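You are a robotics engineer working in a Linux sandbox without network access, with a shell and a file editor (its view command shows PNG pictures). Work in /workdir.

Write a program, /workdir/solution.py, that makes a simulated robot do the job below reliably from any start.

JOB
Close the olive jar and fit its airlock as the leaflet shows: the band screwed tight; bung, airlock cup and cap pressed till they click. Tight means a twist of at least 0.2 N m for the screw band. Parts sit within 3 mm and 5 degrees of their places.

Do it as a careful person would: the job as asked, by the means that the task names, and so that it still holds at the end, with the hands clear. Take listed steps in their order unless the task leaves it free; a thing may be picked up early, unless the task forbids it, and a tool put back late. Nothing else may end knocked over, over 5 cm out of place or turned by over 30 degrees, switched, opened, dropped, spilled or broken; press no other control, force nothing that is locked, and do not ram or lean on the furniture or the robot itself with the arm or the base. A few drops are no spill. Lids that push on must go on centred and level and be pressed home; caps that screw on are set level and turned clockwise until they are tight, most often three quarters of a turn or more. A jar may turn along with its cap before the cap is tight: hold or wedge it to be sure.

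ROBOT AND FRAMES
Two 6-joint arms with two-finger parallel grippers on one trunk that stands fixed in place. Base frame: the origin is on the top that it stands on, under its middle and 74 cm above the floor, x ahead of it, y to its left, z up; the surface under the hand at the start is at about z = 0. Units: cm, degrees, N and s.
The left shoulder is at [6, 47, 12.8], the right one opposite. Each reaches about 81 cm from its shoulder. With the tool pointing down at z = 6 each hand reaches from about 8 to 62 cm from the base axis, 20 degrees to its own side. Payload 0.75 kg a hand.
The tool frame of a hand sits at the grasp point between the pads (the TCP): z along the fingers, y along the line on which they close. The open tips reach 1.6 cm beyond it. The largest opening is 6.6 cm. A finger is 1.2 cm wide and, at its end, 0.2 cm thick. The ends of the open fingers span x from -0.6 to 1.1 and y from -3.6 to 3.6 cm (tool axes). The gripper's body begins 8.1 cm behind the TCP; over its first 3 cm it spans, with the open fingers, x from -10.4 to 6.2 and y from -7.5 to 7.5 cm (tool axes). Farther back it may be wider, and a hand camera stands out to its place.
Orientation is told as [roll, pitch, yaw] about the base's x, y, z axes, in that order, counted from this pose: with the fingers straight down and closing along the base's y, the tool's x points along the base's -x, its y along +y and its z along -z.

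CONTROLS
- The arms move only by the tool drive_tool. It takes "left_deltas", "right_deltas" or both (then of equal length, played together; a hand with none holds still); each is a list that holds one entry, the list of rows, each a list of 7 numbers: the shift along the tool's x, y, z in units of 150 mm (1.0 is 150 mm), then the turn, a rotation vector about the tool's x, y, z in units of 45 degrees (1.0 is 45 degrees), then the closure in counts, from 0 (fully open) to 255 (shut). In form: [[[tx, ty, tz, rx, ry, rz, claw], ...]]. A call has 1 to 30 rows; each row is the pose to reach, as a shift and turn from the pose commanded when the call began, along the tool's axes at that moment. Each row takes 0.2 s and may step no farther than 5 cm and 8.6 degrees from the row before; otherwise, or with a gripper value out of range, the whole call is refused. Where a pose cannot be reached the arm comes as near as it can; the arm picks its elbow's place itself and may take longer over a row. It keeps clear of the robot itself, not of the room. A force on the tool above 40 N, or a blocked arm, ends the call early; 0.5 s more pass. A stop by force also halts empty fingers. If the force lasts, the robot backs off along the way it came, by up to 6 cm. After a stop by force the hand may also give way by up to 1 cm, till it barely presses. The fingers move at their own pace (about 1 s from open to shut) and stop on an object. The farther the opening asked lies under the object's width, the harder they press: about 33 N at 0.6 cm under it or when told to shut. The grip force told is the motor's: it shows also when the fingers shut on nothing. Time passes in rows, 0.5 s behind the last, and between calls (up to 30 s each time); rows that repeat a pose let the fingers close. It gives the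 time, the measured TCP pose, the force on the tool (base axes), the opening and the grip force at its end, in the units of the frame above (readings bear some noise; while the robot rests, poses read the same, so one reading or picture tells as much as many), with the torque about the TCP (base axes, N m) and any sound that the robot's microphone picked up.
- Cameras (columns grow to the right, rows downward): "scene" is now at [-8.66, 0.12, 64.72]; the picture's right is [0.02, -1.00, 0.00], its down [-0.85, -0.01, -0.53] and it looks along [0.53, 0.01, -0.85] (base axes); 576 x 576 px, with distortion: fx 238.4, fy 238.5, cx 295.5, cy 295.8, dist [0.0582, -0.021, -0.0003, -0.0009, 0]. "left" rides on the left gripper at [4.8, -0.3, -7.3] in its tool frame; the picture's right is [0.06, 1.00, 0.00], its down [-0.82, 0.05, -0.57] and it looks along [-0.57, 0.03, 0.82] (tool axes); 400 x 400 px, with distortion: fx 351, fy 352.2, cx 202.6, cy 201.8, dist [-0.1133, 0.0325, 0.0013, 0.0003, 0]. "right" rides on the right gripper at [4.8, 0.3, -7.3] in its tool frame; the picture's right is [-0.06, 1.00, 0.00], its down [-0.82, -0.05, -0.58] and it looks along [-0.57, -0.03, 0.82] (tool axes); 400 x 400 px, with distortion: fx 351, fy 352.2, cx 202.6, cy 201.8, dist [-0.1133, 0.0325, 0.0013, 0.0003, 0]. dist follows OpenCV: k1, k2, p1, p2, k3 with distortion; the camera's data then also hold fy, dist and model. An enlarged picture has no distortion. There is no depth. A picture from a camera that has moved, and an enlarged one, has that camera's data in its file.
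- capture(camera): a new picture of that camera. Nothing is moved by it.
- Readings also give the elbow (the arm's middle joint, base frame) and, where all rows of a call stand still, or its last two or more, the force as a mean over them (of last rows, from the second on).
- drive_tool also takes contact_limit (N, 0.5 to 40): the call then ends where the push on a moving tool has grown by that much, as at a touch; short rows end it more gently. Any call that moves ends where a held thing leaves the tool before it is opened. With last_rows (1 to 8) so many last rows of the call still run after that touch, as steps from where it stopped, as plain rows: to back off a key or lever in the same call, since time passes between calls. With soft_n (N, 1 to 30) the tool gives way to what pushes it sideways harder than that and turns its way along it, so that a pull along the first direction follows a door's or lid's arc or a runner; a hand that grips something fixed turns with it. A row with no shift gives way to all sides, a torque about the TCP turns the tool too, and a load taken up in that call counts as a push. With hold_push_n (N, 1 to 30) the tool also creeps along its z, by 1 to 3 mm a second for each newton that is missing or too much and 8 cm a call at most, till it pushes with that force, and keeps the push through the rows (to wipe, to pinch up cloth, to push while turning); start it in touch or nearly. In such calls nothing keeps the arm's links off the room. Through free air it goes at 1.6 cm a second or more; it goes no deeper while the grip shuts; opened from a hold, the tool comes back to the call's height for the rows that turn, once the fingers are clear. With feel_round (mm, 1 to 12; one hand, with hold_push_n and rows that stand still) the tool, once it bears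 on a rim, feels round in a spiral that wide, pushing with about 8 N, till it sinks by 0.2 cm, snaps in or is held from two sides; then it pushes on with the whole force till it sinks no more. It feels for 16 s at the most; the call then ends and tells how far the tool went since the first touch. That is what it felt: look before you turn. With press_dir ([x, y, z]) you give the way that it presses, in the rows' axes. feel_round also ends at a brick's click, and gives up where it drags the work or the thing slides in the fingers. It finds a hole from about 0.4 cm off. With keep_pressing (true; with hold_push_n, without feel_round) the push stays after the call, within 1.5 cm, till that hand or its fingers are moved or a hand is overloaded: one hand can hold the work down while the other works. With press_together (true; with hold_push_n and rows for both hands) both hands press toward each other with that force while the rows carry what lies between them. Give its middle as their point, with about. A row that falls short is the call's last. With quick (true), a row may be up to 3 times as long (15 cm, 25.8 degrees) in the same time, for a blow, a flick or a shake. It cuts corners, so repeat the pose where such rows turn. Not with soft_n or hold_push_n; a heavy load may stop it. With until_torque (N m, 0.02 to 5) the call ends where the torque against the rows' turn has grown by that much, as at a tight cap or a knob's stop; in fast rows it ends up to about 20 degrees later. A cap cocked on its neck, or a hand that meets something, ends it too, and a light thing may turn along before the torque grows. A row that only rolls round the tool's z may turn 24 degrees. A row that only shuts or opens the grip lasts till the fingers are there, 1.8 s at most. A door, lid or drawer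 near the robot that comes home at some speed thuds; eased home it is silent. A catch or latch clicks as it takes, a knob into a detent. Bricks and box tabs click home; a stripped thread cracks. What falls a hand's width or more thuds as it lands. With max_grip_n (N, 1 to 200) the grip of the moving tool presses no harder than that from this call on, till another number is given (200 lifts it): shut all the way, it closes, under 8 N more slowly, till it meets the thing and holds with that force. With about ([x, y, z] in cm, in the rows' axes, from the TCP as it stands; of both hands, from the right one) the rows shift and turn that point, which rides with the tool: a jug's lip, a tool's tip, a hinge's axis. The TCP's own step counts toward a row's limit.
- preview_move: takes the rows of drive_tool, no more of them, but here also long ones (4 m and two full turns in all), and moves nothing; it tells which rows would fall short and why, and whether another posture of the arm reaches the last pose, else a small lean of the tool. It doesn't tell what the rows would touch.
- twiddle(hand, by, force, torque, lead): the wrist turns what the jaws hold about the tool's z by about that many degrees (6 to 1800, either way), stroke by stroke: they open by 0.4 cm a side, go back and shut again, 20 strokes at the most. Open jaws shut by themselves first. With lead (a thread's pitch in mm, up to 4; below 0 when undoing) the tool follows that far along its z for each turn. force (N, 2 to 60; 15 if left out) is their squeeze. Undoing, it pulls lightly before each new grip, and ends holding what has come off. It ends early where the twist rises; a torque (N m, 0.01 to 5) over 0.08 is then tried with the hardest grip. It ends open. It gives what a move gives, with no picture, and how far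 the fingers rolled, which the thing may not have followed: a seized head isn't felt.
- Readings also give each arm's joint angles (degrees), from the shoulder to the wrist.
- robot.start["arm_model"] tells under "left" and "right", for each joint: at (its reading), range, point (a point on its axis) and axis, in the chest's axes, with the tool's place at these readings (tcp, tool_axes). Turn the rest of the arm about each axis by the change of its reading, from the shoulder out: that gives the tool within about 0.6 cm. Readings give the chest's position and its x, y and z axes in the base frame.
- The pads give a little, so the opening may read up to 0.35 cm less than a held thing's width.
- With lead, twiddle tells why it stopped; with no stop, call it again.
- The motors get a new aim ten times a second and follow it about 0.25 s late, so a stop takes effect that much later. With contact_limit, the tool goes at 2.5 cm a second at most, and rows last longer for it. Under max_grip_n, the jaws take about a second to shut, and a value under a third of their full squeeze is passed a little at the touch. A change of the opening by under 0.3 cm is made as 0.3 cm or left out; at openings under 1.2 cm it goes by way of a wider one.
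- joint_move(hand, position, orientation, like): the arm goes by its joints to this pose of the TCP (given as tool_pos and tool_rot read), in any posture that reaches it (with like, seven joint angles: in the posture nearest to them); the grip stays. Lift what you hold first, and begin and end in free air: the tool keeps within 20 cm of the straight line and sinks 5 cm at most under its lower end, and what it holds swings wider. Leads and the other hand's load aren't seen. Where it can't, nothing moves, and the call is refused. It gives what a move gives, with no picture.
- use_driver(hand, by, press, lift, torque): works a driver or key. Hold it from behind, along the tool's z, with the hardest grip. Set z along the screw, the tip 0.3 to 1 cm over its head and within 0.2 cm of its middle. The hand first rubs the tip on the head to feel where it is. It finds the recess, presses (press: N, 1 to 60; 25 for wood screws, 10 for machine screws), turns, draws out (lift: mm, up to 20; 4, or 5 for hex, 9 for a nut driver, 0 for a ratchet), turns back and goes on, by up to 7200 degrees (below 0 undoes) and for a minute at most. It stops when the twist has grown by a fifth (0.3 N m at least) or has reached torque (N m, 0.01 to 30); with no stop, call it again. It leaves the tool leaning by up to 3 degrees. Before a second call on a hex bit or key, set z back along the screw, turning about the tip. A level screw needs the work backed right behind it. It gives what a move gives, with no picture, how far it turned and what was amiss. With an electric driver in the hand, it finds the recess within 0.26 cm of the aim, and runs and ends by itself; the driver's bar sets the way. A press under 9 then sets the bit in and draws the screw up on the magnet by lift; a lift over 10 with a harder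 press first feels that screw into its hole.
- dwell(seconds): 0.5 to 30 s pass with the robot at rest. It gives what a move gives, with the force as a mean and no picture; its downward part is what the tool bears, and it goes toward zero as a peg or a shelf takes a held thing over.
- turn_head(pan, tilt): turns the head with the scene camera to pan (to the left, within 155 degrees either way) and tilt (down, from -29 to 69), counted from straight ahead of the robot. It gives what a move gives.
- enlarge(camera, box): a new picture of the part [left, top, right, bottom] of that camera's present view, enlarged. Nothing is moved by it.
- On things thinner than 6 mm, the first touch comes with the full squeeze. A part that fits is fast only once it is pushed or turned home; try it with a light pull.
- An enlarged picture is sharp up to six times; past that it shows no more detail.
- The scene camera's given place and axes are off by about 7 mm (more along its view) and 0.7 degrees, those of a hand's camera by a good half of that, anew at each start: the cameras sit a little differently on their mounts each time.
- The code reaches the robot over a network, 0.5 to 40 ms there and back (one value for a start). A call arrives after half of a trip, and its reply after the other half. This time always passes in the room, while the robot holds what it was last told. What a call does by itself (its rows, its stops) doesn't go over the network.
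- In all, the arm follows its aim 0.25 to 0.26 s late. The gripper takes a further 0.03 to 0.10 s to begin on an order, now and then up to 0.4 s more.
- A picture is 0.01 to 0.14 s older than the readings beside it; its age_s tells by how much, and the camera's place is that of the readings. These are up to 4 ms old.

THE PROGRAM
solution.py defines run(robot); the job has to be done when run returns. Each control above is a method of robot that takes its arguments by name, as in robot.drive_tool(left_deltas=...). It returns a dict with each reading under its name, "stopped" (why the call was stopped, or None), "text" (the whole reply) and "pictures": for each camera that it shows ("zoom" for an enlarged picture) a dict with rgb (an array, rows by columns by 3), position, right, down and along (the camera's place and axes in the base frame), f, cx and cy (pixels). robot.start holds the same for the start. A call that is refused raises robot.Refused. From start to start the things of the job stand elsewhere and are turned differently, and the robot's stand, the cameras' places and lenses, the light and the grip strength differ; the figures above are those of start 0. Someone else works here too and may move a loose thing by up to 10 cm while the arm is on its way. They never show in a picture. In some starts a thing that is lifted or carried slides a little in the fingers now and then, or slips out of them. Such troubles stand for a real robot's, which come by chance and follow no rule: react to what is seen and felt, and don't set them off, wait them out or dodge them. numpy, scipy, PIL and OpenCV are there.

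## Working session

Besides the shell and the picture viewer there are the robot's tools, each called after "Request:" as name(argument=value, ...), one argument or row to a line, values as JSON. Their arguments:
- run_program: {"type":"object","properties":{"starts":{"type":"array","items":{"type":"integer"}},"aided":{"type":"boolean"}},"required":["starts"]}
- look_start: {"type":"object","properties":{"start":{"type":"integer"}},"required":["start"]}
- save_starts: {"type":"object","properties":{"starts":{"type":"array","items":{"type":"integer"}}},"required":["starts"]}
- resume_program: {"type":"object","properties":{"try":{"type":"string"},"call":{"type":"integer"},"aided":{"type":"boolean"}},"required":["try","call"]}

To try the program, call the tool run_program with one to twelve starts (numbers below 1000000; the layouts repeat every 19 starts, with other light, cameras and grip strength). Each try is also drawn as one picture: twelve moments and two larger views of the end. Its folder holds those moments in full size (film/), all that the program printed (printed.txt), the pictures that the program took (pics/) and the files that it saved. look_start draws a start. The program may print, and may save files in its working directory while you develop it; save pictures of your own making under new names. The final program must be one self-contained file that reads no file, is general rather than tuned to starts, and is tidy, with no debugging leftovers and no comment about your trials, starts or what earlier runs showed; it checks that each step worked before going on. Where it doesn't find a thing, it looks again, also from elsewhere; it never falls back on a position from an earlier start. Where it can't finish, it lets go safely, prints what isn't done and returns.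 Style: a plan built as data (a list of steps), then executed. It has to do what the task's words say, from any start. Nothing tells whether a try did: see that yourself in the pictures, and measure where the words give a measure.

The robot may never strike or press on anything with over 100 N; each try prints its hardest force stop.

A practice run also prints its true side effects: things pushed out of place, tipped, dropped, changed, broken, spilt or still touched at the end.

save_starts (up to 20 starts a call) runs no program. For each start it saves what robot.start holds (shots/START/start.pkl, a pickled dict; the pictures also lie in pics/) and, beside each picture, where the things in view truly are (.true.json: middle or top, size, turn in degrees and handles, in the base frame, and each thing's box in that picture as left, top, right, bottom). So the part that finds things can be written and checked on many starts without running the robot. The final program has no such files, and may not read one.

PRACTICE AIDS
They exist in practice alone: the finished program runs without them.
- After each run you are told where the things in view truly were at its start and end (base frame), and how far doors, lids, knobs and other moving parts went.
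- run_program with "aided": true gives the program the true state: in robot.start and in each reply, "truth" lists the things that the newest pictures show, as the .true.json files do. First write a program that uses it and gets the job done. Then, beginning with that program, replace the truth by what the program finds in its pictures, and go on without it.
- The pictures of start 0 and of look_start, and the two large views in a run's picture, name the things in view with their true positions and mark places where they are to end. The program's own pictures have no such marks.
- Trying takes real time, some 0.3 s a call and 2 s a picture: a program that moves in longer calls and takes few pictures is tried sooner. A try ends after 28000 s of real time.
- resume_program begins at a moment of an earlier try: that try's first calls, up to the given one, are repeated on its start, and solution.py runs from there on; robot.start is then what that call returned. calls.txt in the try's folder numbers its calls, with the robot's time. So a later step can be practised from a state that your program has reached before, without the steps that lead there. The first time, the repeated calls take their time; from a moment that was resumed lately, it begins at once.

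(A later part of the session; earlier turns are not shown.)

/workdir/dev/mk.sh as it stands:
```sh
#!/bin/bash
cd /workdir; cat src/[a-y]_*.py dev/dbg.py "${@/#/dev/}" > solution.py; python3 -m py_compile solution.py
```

```bash
cd /workdir && cat src/h_job.py
```

```text
# ---------------------------------------------------------------- the job

IN_VIEW = np.array([-1.0, 0.0, 7.5])    # where in the tool's frame an empty hand has what it looks at
TILTS = range(-40, 51, 5)               # how far the tool can lean just above the table
HOVER = 0.45                            # how far above its entry a part is brought into line
PLACE_LIMIT = 0.27                      # how far from its place a part may end
STROKE, SCREW_PUSH, SCREW_TORQUE, THREAD = 100.0, 10.0, 0.28, 450.0
JAR_RANGE = 53.0                        # how far from a shoulder the jar may stand for a hand to work upright on it
TROUBLES = 24


def backed(pose, distance):
    """The pose drawn back along the line of sight of the hand's camera."""
    return pose[0] - distance * pose[1] @ (-0.57, 0.0, 0.82), pose[1]


def stack_height(names):
    """How high the jar stands with those parts on it."""
    return max([SHAPES["jar"].height] + [PARTS[name].top for name in names])


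def resting(body, slant):
    """The body set on the table at a slant, under where it is."""
    laid = Body(body.parts, SHAPES[body.name].foot_height(slant) * UP, slanted(slant, bearing(body.axis)))
    return laid.moved(flat(body.middle - laid.middle))


class Job:
    def __init__(self, robot):
        self.link = Link(robot)
        self.hands = self.link.hands
        self.room = Room(self.hands)
        self.hold = None                # how the part in hand is held
        self.clicks = {}                # for each part brought to the jar: the clicks that had been heard till then
        self.descents, self.turned = 0, 0.0
        self.sightings = {}             # where each hand last saw the jar, for their readings differ
        self.offsets = {}               # how far each seated part is off the axis of what it sits on

    @property
    def jar(self):
        return self.room.things["jar"]

    def seat(self, part):
        return Body(((part.name, 0.0),), self.jar.at(part.seat))

    def stack(self, *names, proud=0.0):
        """The named things as they stand on the jar, the last of them so much above its seat."""
        feet = [(PARTS[name].seat if name in PARTS else 0.0) + proud * (name == names[-1]) for name in names]
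        return Body(tuple(zip(names, feet)), self.jar.pos)

    def nearest(self, point):
        return sorted(self.hands, key=lambda hand: np.linalg.norm(hand.shoulder - point))

    def remoteness(self, point):
        return min(sideways(hand.shoulder - point) for hand in self.hands)

    # -- choosing hands and grasps

    def grasp(self, hand, part, body, pitch, rise=5.0, spare=3.0, margin=0.0, suit=lambda axes: True):
        """The best tool axes that suit for holding the part at a pitch where the body is, or None."""
        best, most = None, -np.inf
        first = bearing(body.axis if sideways(body.axis) > 0.02 else body.pos - hand.shoulder)
        for azimuth in first + np.arange(0, 360, 180 if sideways(body.axis) > 0.4 else 15):
            axes = body.frame() @ tool_axes(azimuth, pitch)
            poses = [part.pose(body, axes, clear) for clear in (0.0, rise / 2, rise)]
            if any(hand.inverse(*pose, spare + hand.caution) is None for pose in poses[::-2]):
                continue
            joints = hand.inverse(*poses[0])
            touched = (part.name, None if body.loose else "jar")
            free = min(self.room.clearance(hand, pose, part.gape(body), touched, margin=margin) for pose in poses)
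            merit = min(free, 4.0) - 0.005 * abs(joints[5]) - 0.02 * abs(joints[3])
            if free > SAFE and merit > most and suit(axes):
                best, most = axes, merit
        return best

    def lookouts(self, hand, part, axes, margin=0.0):
        """Free poses near the jar from which the camera sees the jar's top past the held part."""
        x, y, z = part.past
        for at in ((x, y, z), (x, -y, z + 1.0), (x + 1.0, y / 2 + 2.0, z - 2.0), (x + 1.0, -y / 2 - 2.0, z - 2.0)):
            pose = hand.reaching(self.jar.at(self.room.stack_top), axes, at)
            if self.room.clearance(hand, pose, part.width, load=hand.load, margin=margin) > SAFE:
                yield pose

    def ways_to_seat(self, part):
        """Hands, pitches and tool axes with which the part can be set in its place, the best first.

        Ways that stretch an arm count only where there are no others."""
        def way(hand, pitch, spare):
            return hand, pitch, self.grasp(hand, part, self.seat(part), pitch, part.entry - part.seat + 2.0, spare,
                                           suit=lambda axes: any(self.lookouts(hand, part, axes, 0.5)))

        for spare in (4.0, 3.0, 2.0, 1.0, 0.0):
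            ways = [way(hand, pitch, spare) for pitch in part.pitches for hand in self.nearest(self.jar.pos)]
            if ways := [found for found in ways if found[2] is not None]:
                return ways
        raise Trouble(f"no hand can reach the place of the {part.name}")

    def free_spots(self, body, slant):
        """Ways to set the body on the table at a slant, clear of everything, the roomiest first."""
        grid = np.array([(x, y, 0.0) for x in range(10, 47, 5) for y in range(-35, 36, 5)])
        gaps = self.room.gaps(grid, [body.name])
        merit = np.minimum(gaps, 13.0) - 0.04 * np.linalg.norm(grid - body.middle, axis=1)
        for spot in grid[[i for i in np.argsort(-merit) if gaps[i] > 7.0]]:
            for azimuth in range(0, 360, 30 if slant else 360):
                yield resting(replace(body, axis=slanted(90.0, azimuth)), slant).moved_to(spot)

    def way_down(self, part, body, holders, takers=()):
        """How one of the holders, as (hand, pitch), can set the body down: as nearly as usual as may be, and where
        one of the takers can grasp it."""
        usual = SHAPES[part.name].rests[0]
        for slant in range(usual, 181, 5):
            able = [(hand, pitch) for hand, pitch in holders
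                    if any(TILTS[0] <= (pitch + side * slant + 180) % 360 - 180 <= TILTS[-1] for side in (1, -1))]
            for spot in self.free_spots(body, slant) if able else ():
                grasps = (self.grasp(hand, part, spot, pitch, spare=4.5, margin=1.0) for hand, pitch in takers)
                if not takers or any(axes is not None for axes in grasps):
                    for hand, pitch in able[:8]:
                        axes = self.grasp(hand, part, spot, pitch)
                        if axes is not None:
                            return hand, pitch, spot, axes
            if able and takers:
                break
        raise Trouble(f"no hand can bring the {part.name} to a better place")

    def ways_to_lift(self, body, margin):
        """For each hand and pitch with which the body can be taken as it lies: the tool axes."""
        hold = PARTS[body.name].suiting(body)
        pitches = dict.fromkeys((tilt + side * round(body.slant) + 180) % 360 - 180
                                for tilt in sorted(TILTS, key=abs) for side in (1, -1))
        grasps = {(hand, pitch): self.grasp(hand, hold, body, pitch, margin=margin)
                  for pitch in pitches for hand in self.hands}
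        return {holder: axes for holder, axes in grasps.items() if axes is not None}

    def way_to_screw(self, part):
        """The hand and the tool axes at the start of a stroke, tilted and turned aside as little as may be."""
        seat = self.seat(part).moved(part.short * UP)
        for tilt, aside in sorted(product(range(0, 45, 2), range(-90, 91, 30)), key=lambda w: w[0] + 0.1 * abs(w[1])):
            for hand in self.nearest(seat.pos):
                middle = bearing(seat.pos - hand.shoulder) + aside
                stroke = [tool_axes(middle + share * STROKE, tilt) for share in (0.5, 0.0, -0.5)]
                poses = [part.pose(seat, axes, clear) for axes in stroke for clear in (0.0, 3.0)]
                if all(hand.inverse(*pose, 1.3 + hand.caution / 2) is not None
                       and self.room.clearance(hand, pose, touched=["jar"]) > SAFE for pose in poses):
                    return hand, stroke[0]
        raise Trouble(f"no hand can turn the {part.name}")

    def way_to_push(self):
        """A hand, its poses and the goal for a push low on the glass that brings the jar nearer, or None.

        The outer face of an open finger pushes; it looks a little forward, for the finger is a wedge."""
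        def cost(way):
            crowding = max(radius + 4.5 - rest.gaps(here + way[None])[0], 0.0)
            return max(self.remoteness(here + way), JAR_RANGE - 2.5) + 0.1 * sideways(way) + 0.4 * crowding

        here, radius, rest = flat(self.jar.pos), SHAPES["glass"].radius, copy(self.room)
        rest.things = {name: body for name, body in self.room.things.items() if name != "jar"}
        least = min(radius + 1.0, rest.gaps(here[None])[0] - 0.3)
        ways = [far * heading(azimuth) for far in range(3, 14) for azimuth in range(0, 360, 10)]
        ways = [way for way in ways if self.remoteness(here + way) < self.remoteness(here) - 1.0
                and rest.gaps(np.linspace(here, here + way, 8)).min() > least]
        for way, hand, side, tilt in product(sorted(ways, key=cost), self.hands, (1, -1), (60, 70)):
            axes = tool_axes(bearing(way) - 72.0 * side, tilt)
            touch = here - radius * unit(way) + 6.0 * UP - axes @ (0.0, 4.2 * side, -0.9)
            poses = [(touch + far * unit(way), axes) for far in np.linspace(-3.0, sideways(way) + 0.3, 4)]
            if all(hand.inverse(*pose, 2.5) is not None and rest.clearance(hand, pose) > SAFE for pose in poses):
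                return hand, poses, here + way
        return None

    # -- getting about

    def travel(self, hand, goal):
        for other in self.hands:
            if other is not hand:
                self.park(other)
        high = hand.reaching(goal[0] + 2.0 * UP, goal[1])
        hand.play(self.room.route(hand, high) + line(high, (goal[0], high[1]), 0.8))

    def park(self, hand):
        if not hand.parked:
            hand.play(self.room.route(hand, hand.home))

    # -- looking

    def head_charts(self, places):
        """Charts of the whole table and of the parts of it round the places."""
        whole = View(self.link.picture("scene"))
        whole.white = table_white(whole)
        boxes = [frame_round(whole.project([(x, y, 0.0)]), whole.size, 200) for x, y in places]
        return [Chart(whole)] + [Chart(View(self.link.picture("scene", box), whole.white)) for box in boxes]

    def hand_charts(self, places):
        """Charts of the table round the places, one after the other, as a hand sees it from high above."""
        for place in (np.array([x, y, 0.0]) for x, y in places):
            hand = self.nearest(place)[0]
            way = flat(place - hand.shoulder)
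            out = np.clip(sideways(way) - 2.0, 22.0, 42.0)
            tilt = np.degrees(np.arctan2(sideways(way) - out + 5.0, 35.0)) - 23.0
            self.travel(hand, (flat(hand.shoulder) + out * unit(way) + 30.0 * UP, tool_axes(bearing(way), tilt)))
            yield Chart(hand.view())

    def survey(self):
        """Chart the table from the head: the jar, the things in the way and the parts that lie loose."""
        for hand in self.hands:
            self.park(hand)
        whole, *near = self.head_charts([(24.0, y) for y in (0.0, 28.0, -28.0)])
        known = [flat(self.jar.pos)] if self.room.things else []
        nearby = [place + far * heading(a) for place in known for far in (4.5, 9.0) for a in range(0, 360, 40)]
        from_above = (([chart], known) for chart in self.hand_charts([(25, 0), (40, 10), (40, -10)]))
        for charts, places in chain([([whole, *near], known), ([whole], nearby)], from_above):
            jars = [jar for chart in charts for jar in chart.jars(places) if self.room.on_table(jar.pos, 6.0)]
            if jars:
                break
        else:
            raise Trouble("the jar is not to be seen")
        jar = max(jars, key=lambda body: body.support)
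        self.sightings = {hand: pos for hand, pos in self.sightings.items() if sideways(pos - jar.pos) < 2.5}
        holders = [column for chart in near for column in chart.holder() if self.room.on_table(column, 2.0)]
        self.room.fixtures = np.reshape(whole.leaflet() + holders, (-1, 4))
        self.room.things = {"jar": jar}
        self.room.things.update(sorted_out([body for chart in near for body in chart.parts(PARTS, self.room)]))

    def find(self, name):
        """Where the part lies; if that is not known, the head looks to the table's ends and the hands all over it."""
        def charts():
            yield from self.head_charts([(x, y) for x in (6.0, 48.0) for y in (30.0, -30.0)])[1:]
            yield from self.hand_charts([1.4 * self.jar.pos[:2], *product((12, 42), (12, -12, 40, -40))])

        for chart in charts() if name not in self.room.things else ():
            seen = chart.parts(ORDER[ORDER.index(name):], self.room)
            self.room.things = {**sorted_out(seen), **self.room.things}
            if name in self.room.things:
                break
        if name not in self.room.things:
            self.room.in_vain.clear()
            raise Trouble(f"the {name} is nowhere to be seen")
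        return self.room.things[name]

    @staticmethod
    def sight(hand, body, reach, lean):
        """Measure a body near where it is expected, and what the hand holds, in one picture; gives body and view."""
        points = [spread(body.hull(), 0.8 * reach + 0.2)] + ([spread(hand.held.hull(), 0.5)] if hand.load else [])
        view = hand.view(np.vstack(points))
        held = [hand.refit_load(view)] if hand.load else []
        seen = fit(view, body, reach, min(0.6 * reach, 1.0), lean, held)
        return off_thread(view, seen, lean, held) if body.name == "jar" and reach >= 1.0 else seen, view

    def note_jar(self, hand, stack):
        """Take the jar's place from a sighting of what is stacked on it, and the tool's lean from its axis."""
        self.jar.pos = self.sightings[hand] = hand.level(stack).pos
        return replace(stack, pos=self.jar.pos, axis=UP)

    def recognise(self, hand, body):
        """A part as a first close look shows it, which may be elsewhere or the other way round than was thought."""
        seen, view = self.sight(hand, body, 3.0, 4.0 if body.loose and not body.upset else 5.0)
        if sideways(seen.axis) > 0.5:
            hinge = unit(np.cross(UP, seen.axis))
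            guesses = [seen.moved(0.0, turn(end * UP) @ turn(dip * hinge)) for end in (0, 180) for dip in (0, 7, -7)]
            seen = max((fit(view, guess, 2.5, 0.7, 4.0) for guess in guesses),
                       key=lambda found: found.credit + 3.0 * fill(view, found))
        elif body.loose and seen.detail < 0.5:
            flipped = fit(view, seen.moved(0.0, turn((180.0, 0.0, 0.0))), 1.5, 1.0, 4.0)
            seen = flipped if flipped.credit > seen.credit + 0.1 else seen
< truncated lines 265-351 >
... body = hand.level(confirmed(body)) if usual else confirmed(body)
            if sideways(body.axis) > 0.5:
                axes = turn((bearing(body.axis) - bearing(before.axis)) * UP) @ axes
            goal = part.pose(body, axes)[0]
            if reach and sideways(goal - hand.pos) < 0.13 and np.linalg.norm(turn_vector(axes @ hand.axes.T)) < 2.0:
                break
            hand.stroke(*part.pose(body, axes, rise))
        hand.shift(goal + 0.15 * UP - hand.pos, 0.6)
        hand.grip(0.0, part.force)
        if hand.opening < 0.5 * part.width - 0.2:
            raise Trouble(f"the fingers have missed the {part.name}")
        hand.held, self.hold = body, part
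        del self.room.things[part.name]
        self.room.in_vain.clear()
        hand.shift(5.0 * UP)
        hand.refit_load(hand.view(spread(hand.held.hull(), 0.9)))
        return body

    @staticmethod
    def carrying(hand, body, axes, clear=0.0):
        """The pose near the given axes that brings the held part to where the body is, raised by clear."""
        axes = turn(swing(axes @ hand.load.axis, body.axis)) @ axes
        return body.pos - axes @ hand.load.pos + clear * UP, axes

    def set_down(self, hand, part, spot, axes):
        """Put the held part on the table; a flat one that comes down on its edge is drawn along until it lies."""
        pos, axes = self.carrying(hand, spot, axes)
        self.travel(hand, (pos + 4.0 * UP, axes))
        hand.settle(pos + 1.5 * UP, axes, 0.5)
        shape, way = SHAPES[part.name], [(pos - 0.8 * UP, axes)]
        if shape.radius > 0.75 * shape.height and 20.0 < spot.slant < 115.0:
            back = -heading(bearing(spot.axis))
            sink = shape.foot_height(spot.slant) + part.pinch * (spot.axis[2] - 1.0) - 0.3
            way = [(pos + 0.7 * UP, axes), (pos + 2.5 * back - 0.7 * UP, axes),
                   (pos + 4.0 * back - sink * UP, turn(swing(axes[:, 2], -UP) / 2) @ axes)]
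        for pose in way:
            for _ in range(2):
                stopped = hand.play(line(hand.pose, pose, 0.3), contact_limit=8.0)["stopped"]
                if not stopped or hand.pos[2] < pos[2] + 0.7:
                    break
        self.room.things[part.name] = resting(hand.held, spot.slant)
        hand.let_go(2.2)
        hand.shift(6.0 * UP)

    def relay(self, wanted):
        """Bring a part nearer to being seated: right way up, or within reach of a hand that can seat it.

        If no hand can get at it, a part that lies in the way is moved, or else the fingers go in very close."""
        neighbours = [(other, 0.0) for name, other in self.room.things.items() if name in PARTS and other.loose
                      and 0.0 < sideways(other.middle - wanted.middle) < 8.0]
        for body, margin in [(wanted, 0.0), *neighbours, (wanted, -0.6), (wanted, -1.3)]:
            if grasps := self.ways_to_lift(body, margin):
                break
        else:
            raise Trouble(f"no hand can get at the {wanted.name}")
        hold = PARTS[body.name].suiting(body)
        takers = [] if body.upset else [way[:2] for way in self.ways_to_seat(hold)[:6]]
        hand, pitch, spot, axes = self.way_down(hold, body, grasps, takers)
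        if lay := self.take(hand, hold, grasps[hand, pitch]):
            table = lay.loose * (lay.pos[2] - resting(lay, lay.slant).pos[2])
            self.set_down(hand, hold, spot.moved(table * UP), axes)
            if body.upset:
                self.survey()

    def fetch(self, part):
        """Take the part with a grasp that can seat it, by way of other places if need be; gives hand and axes."""
        for _ in range(7):
            body = self.find(part.name)
            self.room.in_vain.append(body.middle)
            ways = [] if body.upset else self.ways_to_seat(part)
            ways = ((hand, self.grasp(hand, part, body, pitch), axes) for hand, pitch, axes in ways)
            hand, axes, seat_axes = next((way for way in ways if way[1] is not None), (None, None, None))
            if not hand:
                self.relay(body)
            elif self.take(hand, part, axes):
                return hand, seat_axes
        raise Trouble(f"no grasp can seat the {part.name}")

    def approach(self, hand, part, axes):
        """Bring the held part near the jar and find the jar's top; a doubtful sighting calls for another."""
        self.jar.pos = self.sightings.get(hand, self.jar.pos)
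        for pose in self.lookouts(hand, part, axes):
            self.travel(hand, pose)
            seen = self.sight(hand, self.stack(*part.sits_on), 3.0, 1.5)[0]
            if seen.support > 0.55:
                expected, self.jar.pos = self.jar.pos, hand.level(seen).pos
                if seen.support > 0.75 or np.linalg.norm(self.jar.pos - expected) < 2.0:
                    return
        raise Trouble(f"the place of the {part.name} is not to be seen")

    def align(self, hand, part, axes, bias):
        """Bring the held part into line just above its entry, less a bias; gives how far it is above its seat."""
        stack = self.stack(*part.sits_on)
        hand.settle(*backed(self.carrying(hand, stack, axes, part.entry + part.look[0]), part.look[1]), 0.2)
        stack, view = self.sight(hand, stack, 1.0, 1.5)
        mate = refine(view, replace(confirmed(stack), parts=stack.parts[-1:]), 0.05,
                      [hand.held, replace(stack, parts=stack.parts[:-1])][:len(stack.parts)], (0.3, 0.3, 0.01))
        offset = np.clip(flat(mate.pos - stack.pos), -0.15, 0.15) - bias
        stack = hand.level(stack)
        for within in np.linspace(0.07, 0.16, 7):
            hand.settle(*self.carrying(hand, stack.moved(offset), axes, part.entry + HOVER), 0.05)
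            stack = self.note_jar(hand, confirmed(self.sight(hand, stack, 0.4, 0.1)[0], 0.4))
            miss = hand.held.pos - stack.at(part.seat) - offset
            if sideways(miss) < within:
                break
        if sideways(miss) > 0.5:
            raise Trouble(f"the {part.name} does not come into line with its place")
        return miss[2]

    def insert(self, part):
        """Fetch a part, lower it into its place and let go of it.

        If it ends off the axis, the next aim allows for that; if it catches on a rim, the next aim is a new one."""
        hand, axes = self.fetch(part)
        self.clicks[part.name] = self.link.clicks
        self.room.stack_top = stack_height(ORDER[:ORDER.index(part.name)])
        self.approach(hand, part, axes)
        grasp, bias = hand.load, np.zeros(3)
        for _ in range(6):
            self.descents += 1
            hand.bear_down(self.align(hand, part, axes, bias) - part.short, part.push)
            _, miss, slant = self.gauge(hand, part)
            hand.ease()
            if miss[2] > part.proud and part.feel:
                hand.feel(part.feel)
                _, miss, slant = self.gauge(hand, part)
            if miss[2] < part.proud and sideways(miss) < part.play and slant < part.askew + 5.0:
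                hand.let_go(part.release)
                self.room.stack_top = max(self.room.stack_top, part.top)
                hand.shift((self.jar.at(self.room.stack_top)[2] + 1.5 - hand.fingers().middle[2]) * UP, 0.8)
                return
            bias = bias + 0.7 * flat(miss) if miss[2] < part.proud else 0.09 * heading(137.5 * self.descents)
            hand.shift((part.entry + 1.5 - part.seat - miss[2]) * UP, 0.8)
            if angle(grasp.axis, hand.load.axis) > 20.0 or (hand.load.pos - grasp.pos) @ grasp.axis > 0.7:
                break
        raise Trouble(f"the {part.name} does not go into its place")

    def press(self, hand, body, spot, opening, force, drag=None):
        """Press with the finger tips on a spot, told in the body's frame, and drag it if told how.

        Gives whether the tips stayed on the spot."""
        axes = hand.axes

        def pose_over(target, clear=1.5):
            return target.pos + target.frame() @ spot + clear * UP - FINGER_TIP * axes[:, 2], axes

        hand.grip(opening)
        body = self.hover(hand, body, pose_over, 0.12)
        hand.bear_down(hand.pos[2] - pose_over(body, -0.2)[0][2], force)
        stayed = hand.pos[2] > pose_over(body, -0.6)[0][2]
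        if drag:
            drag()
        hand.ease()
        hand.shift(2.0 * UP, 0.8)
        hand.stroke(*pose_over(body, 2.5))
        return stayed

    def bring_near(self):
        """If the jar stands too far out, slide it nearer, for it is too heavy to lift."""
        for _ in range(4):
            way = self.way_to_push() if self.remoteness(self.jar.pos) > JAR_RANGE else None
            if not way:
                return
            hand, poses, goal = way
            hand.claw = 0.0
            self.travel(hand, poses[0])
            hand.play(line(poses[0], poses[-1], 0.5))
            hand.play(line(hand.pose, poses[0], 1.0))
            self.jar.pos, self.sightings = goal, {}
            self.survey()

    # -- the steps of the plan

    def put(self, part):
        """Set a part in its place, unless it is there."""
        if part.name not in self.clicks or part.name in self.room.things or not self.in_place(part):
            self.turned = 0.0
            self.insert(part)
            if not self.in_place(part):
                raise Trouble(f"the {part.name} does not lie in its place")

    def flatten(self, part):
        """Press a part down, then again where it stands high; where it rides on the rim it is dragged off it."""
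        hand, top = self.come_over(part), SHAPES[part.name].height * UP
        self.press(hand, self.seat(part), top, part.tips, 12.0)
        for force in (8.0, 10.0, 12.0, 14.0, None):
            body, _, slant = self.gauge(hand, part)
            if confirmed(body) and slant < (1.5 if force else 3.0):
                return
            if force:
                low = unit(flat(body.axis))
                drag = partial(hand.shift, 0.05 * force * low, 0.1) if slant > 4.5 else None
                self.press(hand, body, top - part.aside * low, 0.0, force, drag)
                hand.grip(part.tips)
        self.room.things[part.name] = body
        self.insert(part)
        raise Trouble(f"the {part.name} had to be set in anew")

    def centre(self, part):
        """Drag a part until it hangs near the jar's axis and near that of the stack, which is a little off it.

        Little of the part shows, so the hand aims by the stack."""
        hand, stack = self.come_over(part), self.stack(*part.sits_on)
        offset = self.offsets[part.sits_on[0]]
        offset = unit(offset) * min(sideways(offset), 0.15)
        for limit in np.linspace(0.7 * PLACE_LIMIT, PLACE_LIMIT, 8):
            stack, view = self.sight(hand, stack, 0.6, 1.5)
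            seat = Body(((part.name, 0.0),), confirmed(stack).at(part.seat), stack.axis)
            miss = flat(confirmed(fit(view, seat, 0.6, 0.05, 0.05, [stack])).pos - seat.pos)
            if max(sideways(miss), sideways(miss + offset)) < limit:
                return
            stack, way = self.note_jar(hand, stack), -miss - offset / 2
            low_corner = 0.5 * np.tanh(-20.0 * hand.axes[2, 0]) * hand.axes[:, 0]
            self.press(hand, stack, part.top * UP + miss + way / 2 - low_corner, 0.0, 1.0, partial(hand.nudge, way))
        raise Trouble(f"the {part.name} hangs off the axis")

    def click(self, part):
        """Press a part until its click is heard, harder after each press that did not slide off."""
        force, top = 8.0, SHAPES[part.name].height * UP
        while self.link.clicks == self.clicks[part.name]:
            if force > 26.0:
                raise Trouble(f"the {part.name} does not click")
            force += 3.5 if self.press(self.come_over(part), self.seat(part), top, part.tips, force) else 1.0

    def screw(self, part):
        """Turn the band clockwise, stroke by stroke, pressing the jar on the table so that it stays put.

        It is tight when it has gone down its thread and a fresh stroke meets the torque at once."""
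        hand, axes = self.way_to_screw(part)
        self.jar.pos = self.sightings.get(hand, self.jar.pos)
        body = self.seat(part).moved(part.short * UP)
        hand.claw = 0.0
        self.travel(hand, hand.reaching(body.middle, axes, IN_VIEW))
        body = hand.level(confirmed(self.sight(hand, body, 2.5, 3.0)[0]))
        for _ in range(15):
            hand.play(line(hand.pose, part.pose(body, axes, 3.0), 3.0))
            body = self.hover(hand, body, lambda band: part.pose(band, axes, 2.2), 0.15)
            hand.bear_down(hand.pos[2] - part.pose(body, axes)[0][2])
            hand.grip(0.0)
            hand.bear_down(0.0, SCREW_PUSH)
            went, resisted = hand.twist(body.at(part.pinch), STROKE, SCREW_TORQUE)
            self.turned += went
            hand.ease()
            hand.grip(FULL_OPENING)
            hand.shift(3.0 * UP, 0.8)
            if resisted and went < 20.0 and self.turned > THREAD:
                return
        raise Trouble(f"the {part.name} does not get tight")

    # -- running the plan

    def withdraw(self):
        """Get the hands clear and empty."""
        for hand in self.hands:
            if not hand.parked and self.room.things:
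                hand.retreat()
            if hand.load:
                pitch = round(np.degrees(np.arctan2(-hand.load.axis[0], -hand.load.axis[2])))
                self.set_down(hand, self.hold, *self.way_down(self.hold, hand.held, [(hand, pitch)])[2:])

    def start_afresh(self, plan, step):
        """Chart the table anew; gives the step that puts the part now due, or an earlier one that has come off."""
        self.withdraw()
        self.survey()
        for hand in self.hands:
            if not hand.calibrated:
                hand.calibrate()
        self.bring_near()
        due = ORDER.index(plan[step][1])
        while due and ORDER[due - 1] in self.room.things and not self.in_place(PARTS[ORDER[due - 1]]):
            due -= 1
        return plan.index(("put", ORDER[due]))

    def execute(self, plan):
        """Work through the steps, starting afresh after each trouble; gives those that are not done."""
        step = 0
        for _ in range(TROUBLES):
            try:
                step = self.start_afresh(plan, step)
                for action, name in plan[step:]:
                    getattr(self, action)(PARTS[name])
                    step += 1
                break
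            except Trouble as trouble:
                print(f"{' '.join(plan[step])}: {trouble}")
        for _ in range(4):
            try:
                self.withdraw()
                for hand in self.hands:
                    self.park(hand)
                break
            except Trouble as trouble:
                print(f"withdrawing: {trouble}")
        return plan[step:]


def run(robot):
    left = Job(robot).execute(PLAN)
    print("not done: " + ", ".join(" ".join(step) for step in left) if left else "done")
```

```bash
cd /workdir && dev/mk.sh full.py && cat dev/full.py && tail -5 solution.py
```

```text
_run=run
def run(robot):
    try: _run(robot)
    except Exception: pr(traceback.format_exc()); print(traceback.format_exc()[-300:])
    finally: dump()
_run=run
def run(robot):
    try: _run(robot)
    except Exception: pr(traceback.format_exc()); print(traceback.format_exc()[-300:])
    finally: dump()
```

Request:
run_program(
  starts=[51,64,70,76,83,89,95,62,63,65,66,67],
  aided=true,
)

```text
start 51: the program ran to its end; ended at 951 s after 494 calls; force stops 0; side effects: none; picture: runs/054_start51/film.png
truly, at the start (base frame, cm): olive jar middle [41.7, 5.1, 8.3], turned 17.0 degrees; stoneware weight middle [19.9, -7.4, 1.3], turned 83.0 degrees; rubber seal middle [41.8, 19.4, 0.4], turned -33.0 degrees; lid with a hole middle [26.1, 1.3, 1.1], turned 16.0 degrees; airlock float middle [35.9, -22.2, 1.7], turned -161.0 degrees; screw band middle [31.1, 40.0, 0.9], turned -33.0 degrees; rubber bung middle [54.0, -20.7, 1.3], turned -98.0 degrees; airlock cup middle [26.4, 15.6, 1.8], turned 99.0 degrees; airlock cap middle [16.1, -23.5, 0.6], turned -17.0 degrees; airlock holder middle [35.5, -11.0, 1.1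], turned -90.0 degrees
truly, at the end (base frame, cm): olive jar middle [39.9, 6.7, 8.3], turned 12.0 degrees; stoneware weight middle [40.0, 6.6, 14.4], turned 112.0 degrees; rubber seal middle [40.0, 6.8, 16.3], turned -28.0 degrees; lid with a hole middle [40.0, 6.7, 17.2], turned -3.0 degrees; screw band middle [39.9, 6.7, 16.2], turned -100.0 degrees; rubber bung middle [40.0, 6.7, 18.4], turned -24.0 degrees; airlock cup middle [40.0, 6.7, 21.4], turned 117.0 degrees; airlock cap middle [40.0, 6.7, 24.6], turned 23.0 degrees; leaflet middle [61.6, 30.4, 13.3], turned -92.0 degrees
put seal: the left hand has lost what it held
screw band: the left arm does not reach its goal
done

start 64: the program ran to its end; ended at 827 s after 440 calls; force stops 0; side effects: none; picture: runs/054_start64/film.png
truly, at the start (base frame, cm): olive jar middle [40.8, 3.8, 8.3], turned -9.0 degrees; stoneware weight middle [11.8, 16.8, 1.3], turned -127.0 degrees; rubber seal middle [29.4, 24.8, 0.4], turned 34.0 degrees; lid with a hole middle [33.9, 16.0, 1.1], turned 100.0 degrees; airlock float middle [39.1, -27.2, 1.7], turned 174.0 degrees; screw band middle [43.1, 31.6, 0.9], turned -55.0 degrees; rubber bung middle [25.8, -26.7, 1.3], turned 147.0 degrees; airlock cup middle [13.2, -20.2, 1.8], turned 118.0 degrees; airlock cap middle [14.7, -2.7, 0.6], turned -83.0 degrees; airlock holder middle [35.5, -11.0, 1.1], turned -90.0 degrees; leaflet middle [62.9, 25.3, 13.3], turned -98.0 degrees
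truly, at the end (base frame, cm): olive jar middle [36.0, 6.6, 8.3], turned -15.0 degrees; stoneware weight middle [35.9, 6.6, 14.4], turned -105.0 degrees; rubber seal middle [36.1, 6.6, 16.4], turned 20.0 degrees; lid with a hole middle [36.1, 6.6, 17.0], turned -100.0 degrees; screw band middle [36.0, 6.6, 16.1], turned 49.0 degrees; rubber bung middle [36.1, 6.6, 18.2], turned 62.0 degrees; airlock cup middle [36.1, 6.6, 21.2], turned -114.0 degrees; airlock cap middle [36.1, 6.6, 24.4], turned -57.0 degrees
done

start 70: the program ran to its end; ended at 995 s after 492 calls; force stops 0; side effects: none; picture: runs/054_start70/film.png
truly, at the start (base frame, cm): olive jar middle [41.7, 5.1, 8.3], turned 17.0 degrees; stoneware weight middle [19.9, -7.4, 1.3], turned 83.0 degrees; rubber seal middle [41.8, 19.4, 0.4], turned -33.0 degrees; lid with a hole middle [26.1, 1.3, 1.1], turned 16.0 degrees; airlock float middle [35.9, -22.2, 1.7], turned -161.0 degrees; screw band middle [31.1, 40.0, 0.9], turned -33.0 degrees; rubber bung middle [54.0, -20.7, 1.3], turned -98.0 degrees; airlock cup middle [26.4, 15.6, 1.8], turned 99.0 degrees; airlock cap middle [16.1, -23.5, 0.6], turned -17.0 degrees; airlock holder middle [35.5, -11.0, 1.1], turned -90.0 degrees; leaflet middle [61.6, 30.4, 13.3], turned -92.0 degrees
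truly, at the end (base frame, cm): olive jar middle [39.9, 6.4, 8.3], turned 10.0 degrees; stoneware weight middle [39.8, 6.3, 14.4], turned 106.0 degrees; lid with a hole middle [39.8, 6.3, 17.2], turned -1.0 degrees; screw band middle [39.9, 6.4, 16.2], turned -43.0 degrees; rubber bung middle [39.8, 6.3, 18.4], turned -25.0 degrees; airlock cup middle [39.8, 6.3, 21.4], turned 124.0 degrees; airlock cap middle [39.8, 6.3, 24.6], turned 26.0 degrees; leaflet middle [61.6, 30.4, 13.3], turned -92.0 degrees
screw band: the left arm does not reach its goal
done

start 76: the program ran to its end; ended at 848 s after 456 calls; force stops 0; side effects: none; picture: runs/054_start76/film.png
truly, at the start (base frame, cm): olive jar middle [35.8, -1.9, 8.3], turned -153.0 degrees; stoneware weight middle [14.0, -5.2, 1.3], turned -83.0 degrees; rubber seal middle [15.7, 34.1, 0.4], turned 129.0 degrees; lid with a hole middle [29.0, 13.6, 1.1], turned -144.0 degrees; airlock float middle [21.8, 1.8, 1.7], turned -37.0 degrees; screw band middle [36.6, 23.0, 0.9], turned -67.0 degrees; rubber bung middle [25.8, -24.7, 1.3], turned -91.0 degrees; airlock cup middle [19.2, -13.6, 1.8], turned -100.0 degrees; airlock cap middle [26.1, -31.3, 0.6], turned 84.0 degrees; airlock holder middle [30.5, -16.0, 1.1], turned -90.0 degrees; leaflet middle [55.2, 33.4, 13.3], turned -97.0 degrees
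truly, at the end (base frame, cm): olive jar middle [36.0, -3.7, 8.3], turned -160.0 degrees; stoneware weight middle [36.0, -3.5, 14.4], turned -118.0 degrees; lid with a hole middle [36.1, -3.6, 17.2], turned -155.0 degrees; screw band middle [36.0, -3.7, 16.2], turned 80.0 degrees; rubber bung middle [36.1, -3.6, 18.4], turned -101.0 degrees; airlock cup middle [36.1, -3.6, 21.4], turned -115.0 degrees; airlock cap middle [36.1, -3.6, 24.6], turned -40.0 degrees; leaflet middle [55.2, 33.4, 13.3], turned -97.0 degrees; airlock holder middle [30.5, -16.0, 1.1], turned -90.0 degrees
screw band: the right arm does not reach its goal
done

start 83: the program ran to its end; ended at 897 s after 486 calls; force stops 0; side effects: none; picture: runs/054_start83/film.png
truly, at the start (base frame, cm): olive jar middle [40.8, 3.8, 8.3], turned -9.0 degrees; stoneware weight middle [11.8, 16.8, 1.3], turned -127.0 degrees; rubber seal middle [29.3, 24.9, 0.4], turned 34.0 degrees; lid with a hole middle [33.9, 16.0, 1.1], turned 100.0 degrees; airlock float middle [39.1, -27.2, 1.7], turned 174.0 degrees; screw band middle [43.1, 31.6, 0.9], turned -55.0 degrees; rubber bung middle [25.8, -26.7, 1.3], turned 147.0 degrees; airlock cup middle [13.2, -20.2, 1.8], turned 118.0 degrees; airlock cap middle [14.7, -2.7, 0.6], turned -83.0 degrees; airlock holder middle [35.5, -11.0, 1.1], turned -90.0 degrees; leaflet middle [62.9, 25.3, 13.3], turned -98.0 degrees
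truly, at the end (base frame, cm): olive jar middle [37.1, 6.6, 8.3], turned -8.0 degrees; stoneware weight middle [37.2, 6.5, 14.4], turned -102.0 degrees; lid with a hole middle [37.1, 6.7, 17.2], turned 110.0 degrees; screw band middle [37.1, 6.6, 16.2], turned 120.0 degrees; rubber bung middle [37.1, 6.7, 18.4], turned 61.0 degrees; airlock cup middle [37.1, 6.7, 21.4], turned -115.0 degrees; airlock cap middle [37.1, 6.7, 24.6], turned -41.0 degrees; leaflet middle [62.9, 25.3, 13.3], turned -98.0 degrees
done

start 89: the program ran to its end; ended at 1015 s after 540 calls; force stops 0; side effects: none; picture: runs/054_start89/film.png
truly, at the start (base frame, cm): olive jar middle [41.7, 5.1, 8.3], turned 17.0 degrees; stoneware weight middle [19.9, -7.4, 1.3], turned 83.0 degrees; rubber seal middle [41.8, 19.4, 0.4], turned -33.0 degrees; lid with a hole middle [26.1, 1.3, 1.1], turned 16.0 degrees; airlock float middle [35.9, -22.2, 1.7], turned -161.0 degrees; screw band middle [31.1, 40.0, 0.9], turned -33.0 degrees; rubber bung middle [54.0, -20.7, 1.3], turned -98.0 degrees; airlock cup middle [26.4, 15.6, 1.8], turned 99.0 degrees; airlock cap middle [16.1, -23.5, 0.6], turned -17.0 degrees; airlock holder middle [35.5, -11.0, 1.1], turned -90.0 degrees; leaflet middle [61.6, 30.4, 13.3], turned -92.0 degrees
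truly, at the end (base frame, cm): olive jar middle [40.2, 6.5, 8.3], turned 11.0 degrees; stoneware weight middle [40.1, 6.3, 14.4], turned 105.0 degrees; lid with a hole middle [40.1, 6.4, 17.2], turned -2.0 degrees; screw band middle [40.2, 6.5, 16.2], turned -102.0 degrees; rubber bung middle [40.1, 6.4, 18.4], turned -26.0 degrees; airlock cup middle [40.1, 6.4, 21.4], turned 113.0 degrees; airlock cap middle [40.1, 6.4, 24.6], turned 81.0 degrees; leaflet middle [61.6, 30.4, 13.3], turned -92.0 degrees
screw band: the left arm does not reach its goal
put cap: the cap does not go into its place
put cap: the left hand has lost what it held
done

start 95: the program ran to its end; ended at 931 s after 495 calls; force stops 0; side effects: none; picture: runs/054_start95/film.png
truly, at the start (base frame, cm): olive jar middle [35.8, -1.9, 8.3], turned -153.0 degrees; stoneware weight middle [14.0, -5.2, 1.3], turned -83.0 degrees; rubber seal middle [15.7, 34.1, 0.4], turned 129.0 degrees; lid with a hole middle [28.9, 13.7, 1.1], turned -144.0 degrees; airlock float middle [21.8, 1.8, 1.7], turned -37.0 degrees; screw band middle [36.6, 23.0, 0.9], turned -67.0 degrees; rubber bung middle [25.8, -24.7, 1.3], turned -91.0 degrees; airlock cup middle [19.2, -13.6, 1.8], turned -100.0 degrees; airlock cap middle [26.1, -31.2, 0.6], turned 84.0 degrees; airlock holder middle [30.5, -16.0, 1.1], turned -90.0 degrees; leaflet middle [55.2, 33.4, 13.3], turned -97.0 degrees
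truly, at the end (base frame, cm): olive jar middle [30.4, -1.3, 8.3], turned -160.0 degrees; lid with a hole middle [30.3, -1.1, 17.2], turned -171.0 degrees; screw band middle [30.4, -1.3, 16.2], turned -28.0 degrees; rubber bung middle [30.3, -1.1, 18.4], turned -78.0 degrees; airlock cup middle [30.3, -1.1, 21.4], turned -115.0 degrees; airlock cap middle [30.3, -1.1, 24.6], turned -34.0 degrees; leaflet middle [55.2, 33.4, 13.3], turned -97.0 degrees; airlock holder middle [30.5, -16.0, 1.1], turned -90.0 degrees
put weight: the weight is not where it was expected
screw band: the right arm does not reach its goal
done

start 62: the program ran to its end; ended at 870 s after 487 calls; force stops 0; side effects: none; picture: runs/054_start62/film.png
truly, at the start (base frame, cm): olive jar middle [16.9, 6.6, 8.3], turned -31.0 degrees; stoneware weight middle [40.6, 13.2, 1.3], turned 30.0 degrees; rubber seal middle [20.3, 27.2, 0.4], turned 82.0 degrees; lid with a hole middle [43.4, -3.9, 1.1], turned -56.0 degrees; airlock float middle [22.7, -12.2, 1.7], turned -126.0 degrees; screw band middle [39.2, 32.7, 0.9], turned 96.0 degrees; rubber bung middle [25.5, -5.7, 1.3], turned 70.0 degrees; airlock cup middle [3.8, -15.4, 1.8], turned 140.0 degrees; airlock cap middle [43.4, -22.5, 0.6], turned 39.0 degrees; airlock holder middle [30.5, -16.0, 1.1], turned -90.0 degrees; leaflet middle [61.4, 16.6, 13.3], turned -82.0 degrees
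truly, at the end (base frame, cm): olive jar middle [16.9, 6.7, 8.3], turned -31.0 degrees; lid with a hole middle [16.8, 6.7, 17.2], turned -75.0 degrees; screw band middle [16.9, 6.7, 16.2], turned 142.0 degrees; airlock cup middle [16.8, 6.7, 21.4], turned 94.0 degrees; airlock cap middle [16.8, 6.7, 24.6], turned 65.0 degrees; airlock holder middle [30.5, -16.0, 1.1], turned -90.0 degrees
put band: the left hand has lost what it held
put cup: there is no free way for the left arm
put cap: the cap does not go into its place
done

start 63: the program ran to its end; ended at 408 s after 290 calls; force stops 0; side effects: none; picture: runs/054_start63/film.png
truly, at the start (base frame, cm): olive jar middle [23.5, 3.2, 8.3], turned -113.0 degrees; stoneware weight middle [42.1, 39.9, 1.3], turned -113.0 degrees; rubber seal middle [11.4, 26.7, 0.4], turned -106.0 degrees; lid with a hole middle [32.7, 18.8, 1.1], turned 166.0 degrees; airlock float middle [41.5, -31.8, 1.7], turned -125.0 degrees; screw band middle [32.8, 35.4, 0.9], turned 73.0 degrees; rubber bung middle [11.9, 10.2, 1.3], turned -87.0 degrees; airlock cup middle [43.9, -12.3, 1.8], turned -148.0 degrees; airlock cap middle [38.1, -1.0, 0.6], turned -75.0 degrees; airlock holder middle [35.5, -11.0, 1.1], turned -90.0 degrees; leaflet middle [63.8, 22.2, 13.3], turned -81.0 degrees
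truly, at the end (base frame, cm): olive jar middle [23.5, 3.2, 8.3], turned -113.0 degrees; stoneware weight middle [42.1, 39.9, 1.3], turned -113.0 degrees; rubber seal middle [11.4, 26.7, 0.4], turned -106.0 degrees; lid with a hole middle [32.7, 18.8, 1.1], turned 166.0 degrees; airlock float middle [41.5, -31.8, 1.7], turned -125.0 degrees; screw band middle [32.8, 35.4, 0.9], turned 73.0 degrees; rubber bung middle [11.9, 10.2, 1.3], turned -87.0 degrees; airlock cup middle [43.9, -12.3, 1.8], turned -148.0 degrees; airlock cap middle [38.1, -1.0, 0.6], turned -75.0 degrees
put weight: the jar is not to be seen
put weight: the jar is not to be seen
put weight: the jar is not to be seen
put weight: the jar is not to be seen
put weight: the jar is not to be seen
put weight: the jar is not to be seen
put weight: the jar is not to be seen
put weight: the jar is not to be seen
put weight: the jar is not to be seen
put weight: the jar is not to be seen
put weight: the jar is not to be seen
put weight: the jar is not to be seen
put weight: the jar is not to be seen
put weight: the jar is not to be seen
put weight: the jar is not to be seen
put weight: the jar is not to be seen
put weight: the jar is not to be seen
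put weight: the jar is not to be seen
put weight: the jar is not to be seen
put weight: the jar is not to be seen
put weight: the jar is not to be seen
put weight: the jar is not to be seen
put weight: the jar is not to be seen
put weight: the jar is not to be seen
not done: put weight, put seal, flatten seal, put lid, put band, screw band, put bung, click bung, put cup, click cup, put float, centre float, put cap, click cap

start 65: the program ran to its end; ended at 906 s after 500 calls; force stops 0; side effects: none; picture: runs/054_start65/film.png
truly, at the start (base frame, cm): olive jar middle [27.6, -8.0, 8.3], turned -98.0 degrees; stoneware weight middle [12.9, 2.6, 1.3], turned 97.0 degrees; rubber seal middle [38.6, 0.2, 0.4], turned -93.0 degrees; lid with a hole middle [14.3, 29.9, 1.1], turned -12.0 degrees; airlock float middle [26.2, -34.2, 1.7], turned 27.0 degrees; screw band middle [38.4, 15.5, 0.9], turned 5.0 degrees; rubber bung middle [37.5, -32.8, 1.3], turned 27.0 degrees; airlock cup middle [45.3, -8.3, 1.8], turned 167.0 degrees; airlock cap middle [18.8, -21.5, 0.6], turned -34.0 degrees; airlock holder middle [35.5, -21.0, 1.1], turned -90.0 degrees
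truly, at the end (base frame, cm): olive jar middle [27.5, -8.1, 8.3], turned -98.0 degrees; stoneware weight middle [27.3, -8.2, 14.4], turned 17.0 degrees; lid with a hole middle [27.4, -8.1, 17.2], turned 119.0 degrees; screw band middle [27.5, -8.1, 16.2], turned 140.0 degrees; rubber bung middle [27.4, -8.1, 18.4], turned 56.0 degrees; airlock cup middle [27.4, -8.1, 21.4], turned -110.0 degrees; airlock cap middle [27.4, -8.1, 24.6], turned 6.0 degrees; airlock holder middle [35.5, -21.0, 1.1], turned -90.0 degrees
put cup: the cup is not where it was expected
put cap: the cap does not go into its place
done

start 66: the program ran to its end; ended at 785 s after 427 calls; force stops 0; side effects: none; picture: runs/054_start66/film.png
truly, at the start (base frame, cm): olive jar middle [30.5, 10.1, 8.3], turned 68.0 degrees; stoneware weight middle [7.1, 28.4, 1.3], turned -146.0 degrees; rubber seal middle [37.9, 44.1, 0.4], turned 174.0 degrees; lid with a hole middle [36.5, 34.4, 1.1], turned -101.0 degrees; airlock float middle [41.1, 2.3, 1.7], turned 166.0 degrees; screw band middle [21.3, 31.8, 0.9], turned -154.0 degrees; rubber bung middle [37.6, 21.2, 1.3], turned -176.0 degrees; airlock cup middle [19.3, -6.1, 1.8], turned 166.0 degrees; airlock cap middle [30.0, -27.1, 0.6], turned -9.0 degrees; airlock holder middle [30.5, -6.0, 1.1], turned -90.0 degrees; leaflet middle [59.9, 38.6, 13.3], turned -97.0 degrees
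truly, at the end (base frame, cm): olive jar middle [30.2, 10.3, 8.3], turned 65.0 degrees; stoneware weight middle [30.1, 10.3, 14.4], turned -146.0 degrees; rubber seal middle [30.2, 10.2, 16.3], turned 120.0 degrees; lid with a hole middle [30.2, 10.2, 17.2], turned -137.0 degrees; screw band middle [30.2, 10.3, 16.2], turned -5.0 degrees; rubber bung middle [30.2, 10.2, 18.4], turned -155.0 degrees; airlock cup middle [30.2, 10.2, 21.4], turned -129.0 degrees; airlock cap middle [30.2, 10.2, 24.6], turned 50.0 degrees; leaflet middle [59.9, 38.6, 13.3], turned -97.0 degrees
done

start 67: the program ran to its end; ended at 802 s after 430 calls; force stops 0; side effects: none; picture: runs/054_start67/film.png
truly, at the start (base frame, cm): olive jar middle [19.6, -4.5, 8.3], turned -38.0 degrees; stoneware weight middle [31.6, 6.3, 1.3], turned 93.0 degrees; rubber seal middle [37.8, -15.9, 0.4], turned 16.0 degrees; lid with a hole middle [7.3, -18.0, 1.1], turned 111.0 degrees; airlock float middle [32.7, -35.2, 1.7], turned 36.0 degrees; screw band middle [20.4, 24.1, 0.9], turned -84.0 degrees; rubber bung middle [13.8, -28.1, 1.3], turned -131.0 degrees; airlock cup middle [1.8, -32.0, 1.8], turned -53.0 degrees; airlock cap middle [24.1, -30.6, 0.6], turned 20.0 degrees; airlock holder middle [25.5, -21.0, 1.1], turned -90.0 degrees; leaflet middle [53.0, 23.1, 13.3], turned -83.0 degrees
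truly, at the end (base frame, cm): olive jar middle [19.5, -4.6, 8.3], turned -40.0 degrees; lid with a hole middle [19.5, -4.7, 17.2], turned 87.0 degrees; screw band middle [19.5, -4.6, 16.2], turned -87.0 degrees; airlock cup middle [19.5, -4.7, 21.4], turned -125.0 degrees; airlock cap middle [19.5, -4.7, 24.6], turned 49.0 degrees; airlock holder middle [25.5, -21.0, 1.1], turned -90.0 degrees; leaflet middle [53.0, 23.1, 13.3], turned -83.0 degrees
put cup: the right arm does not reach its goal
done
```

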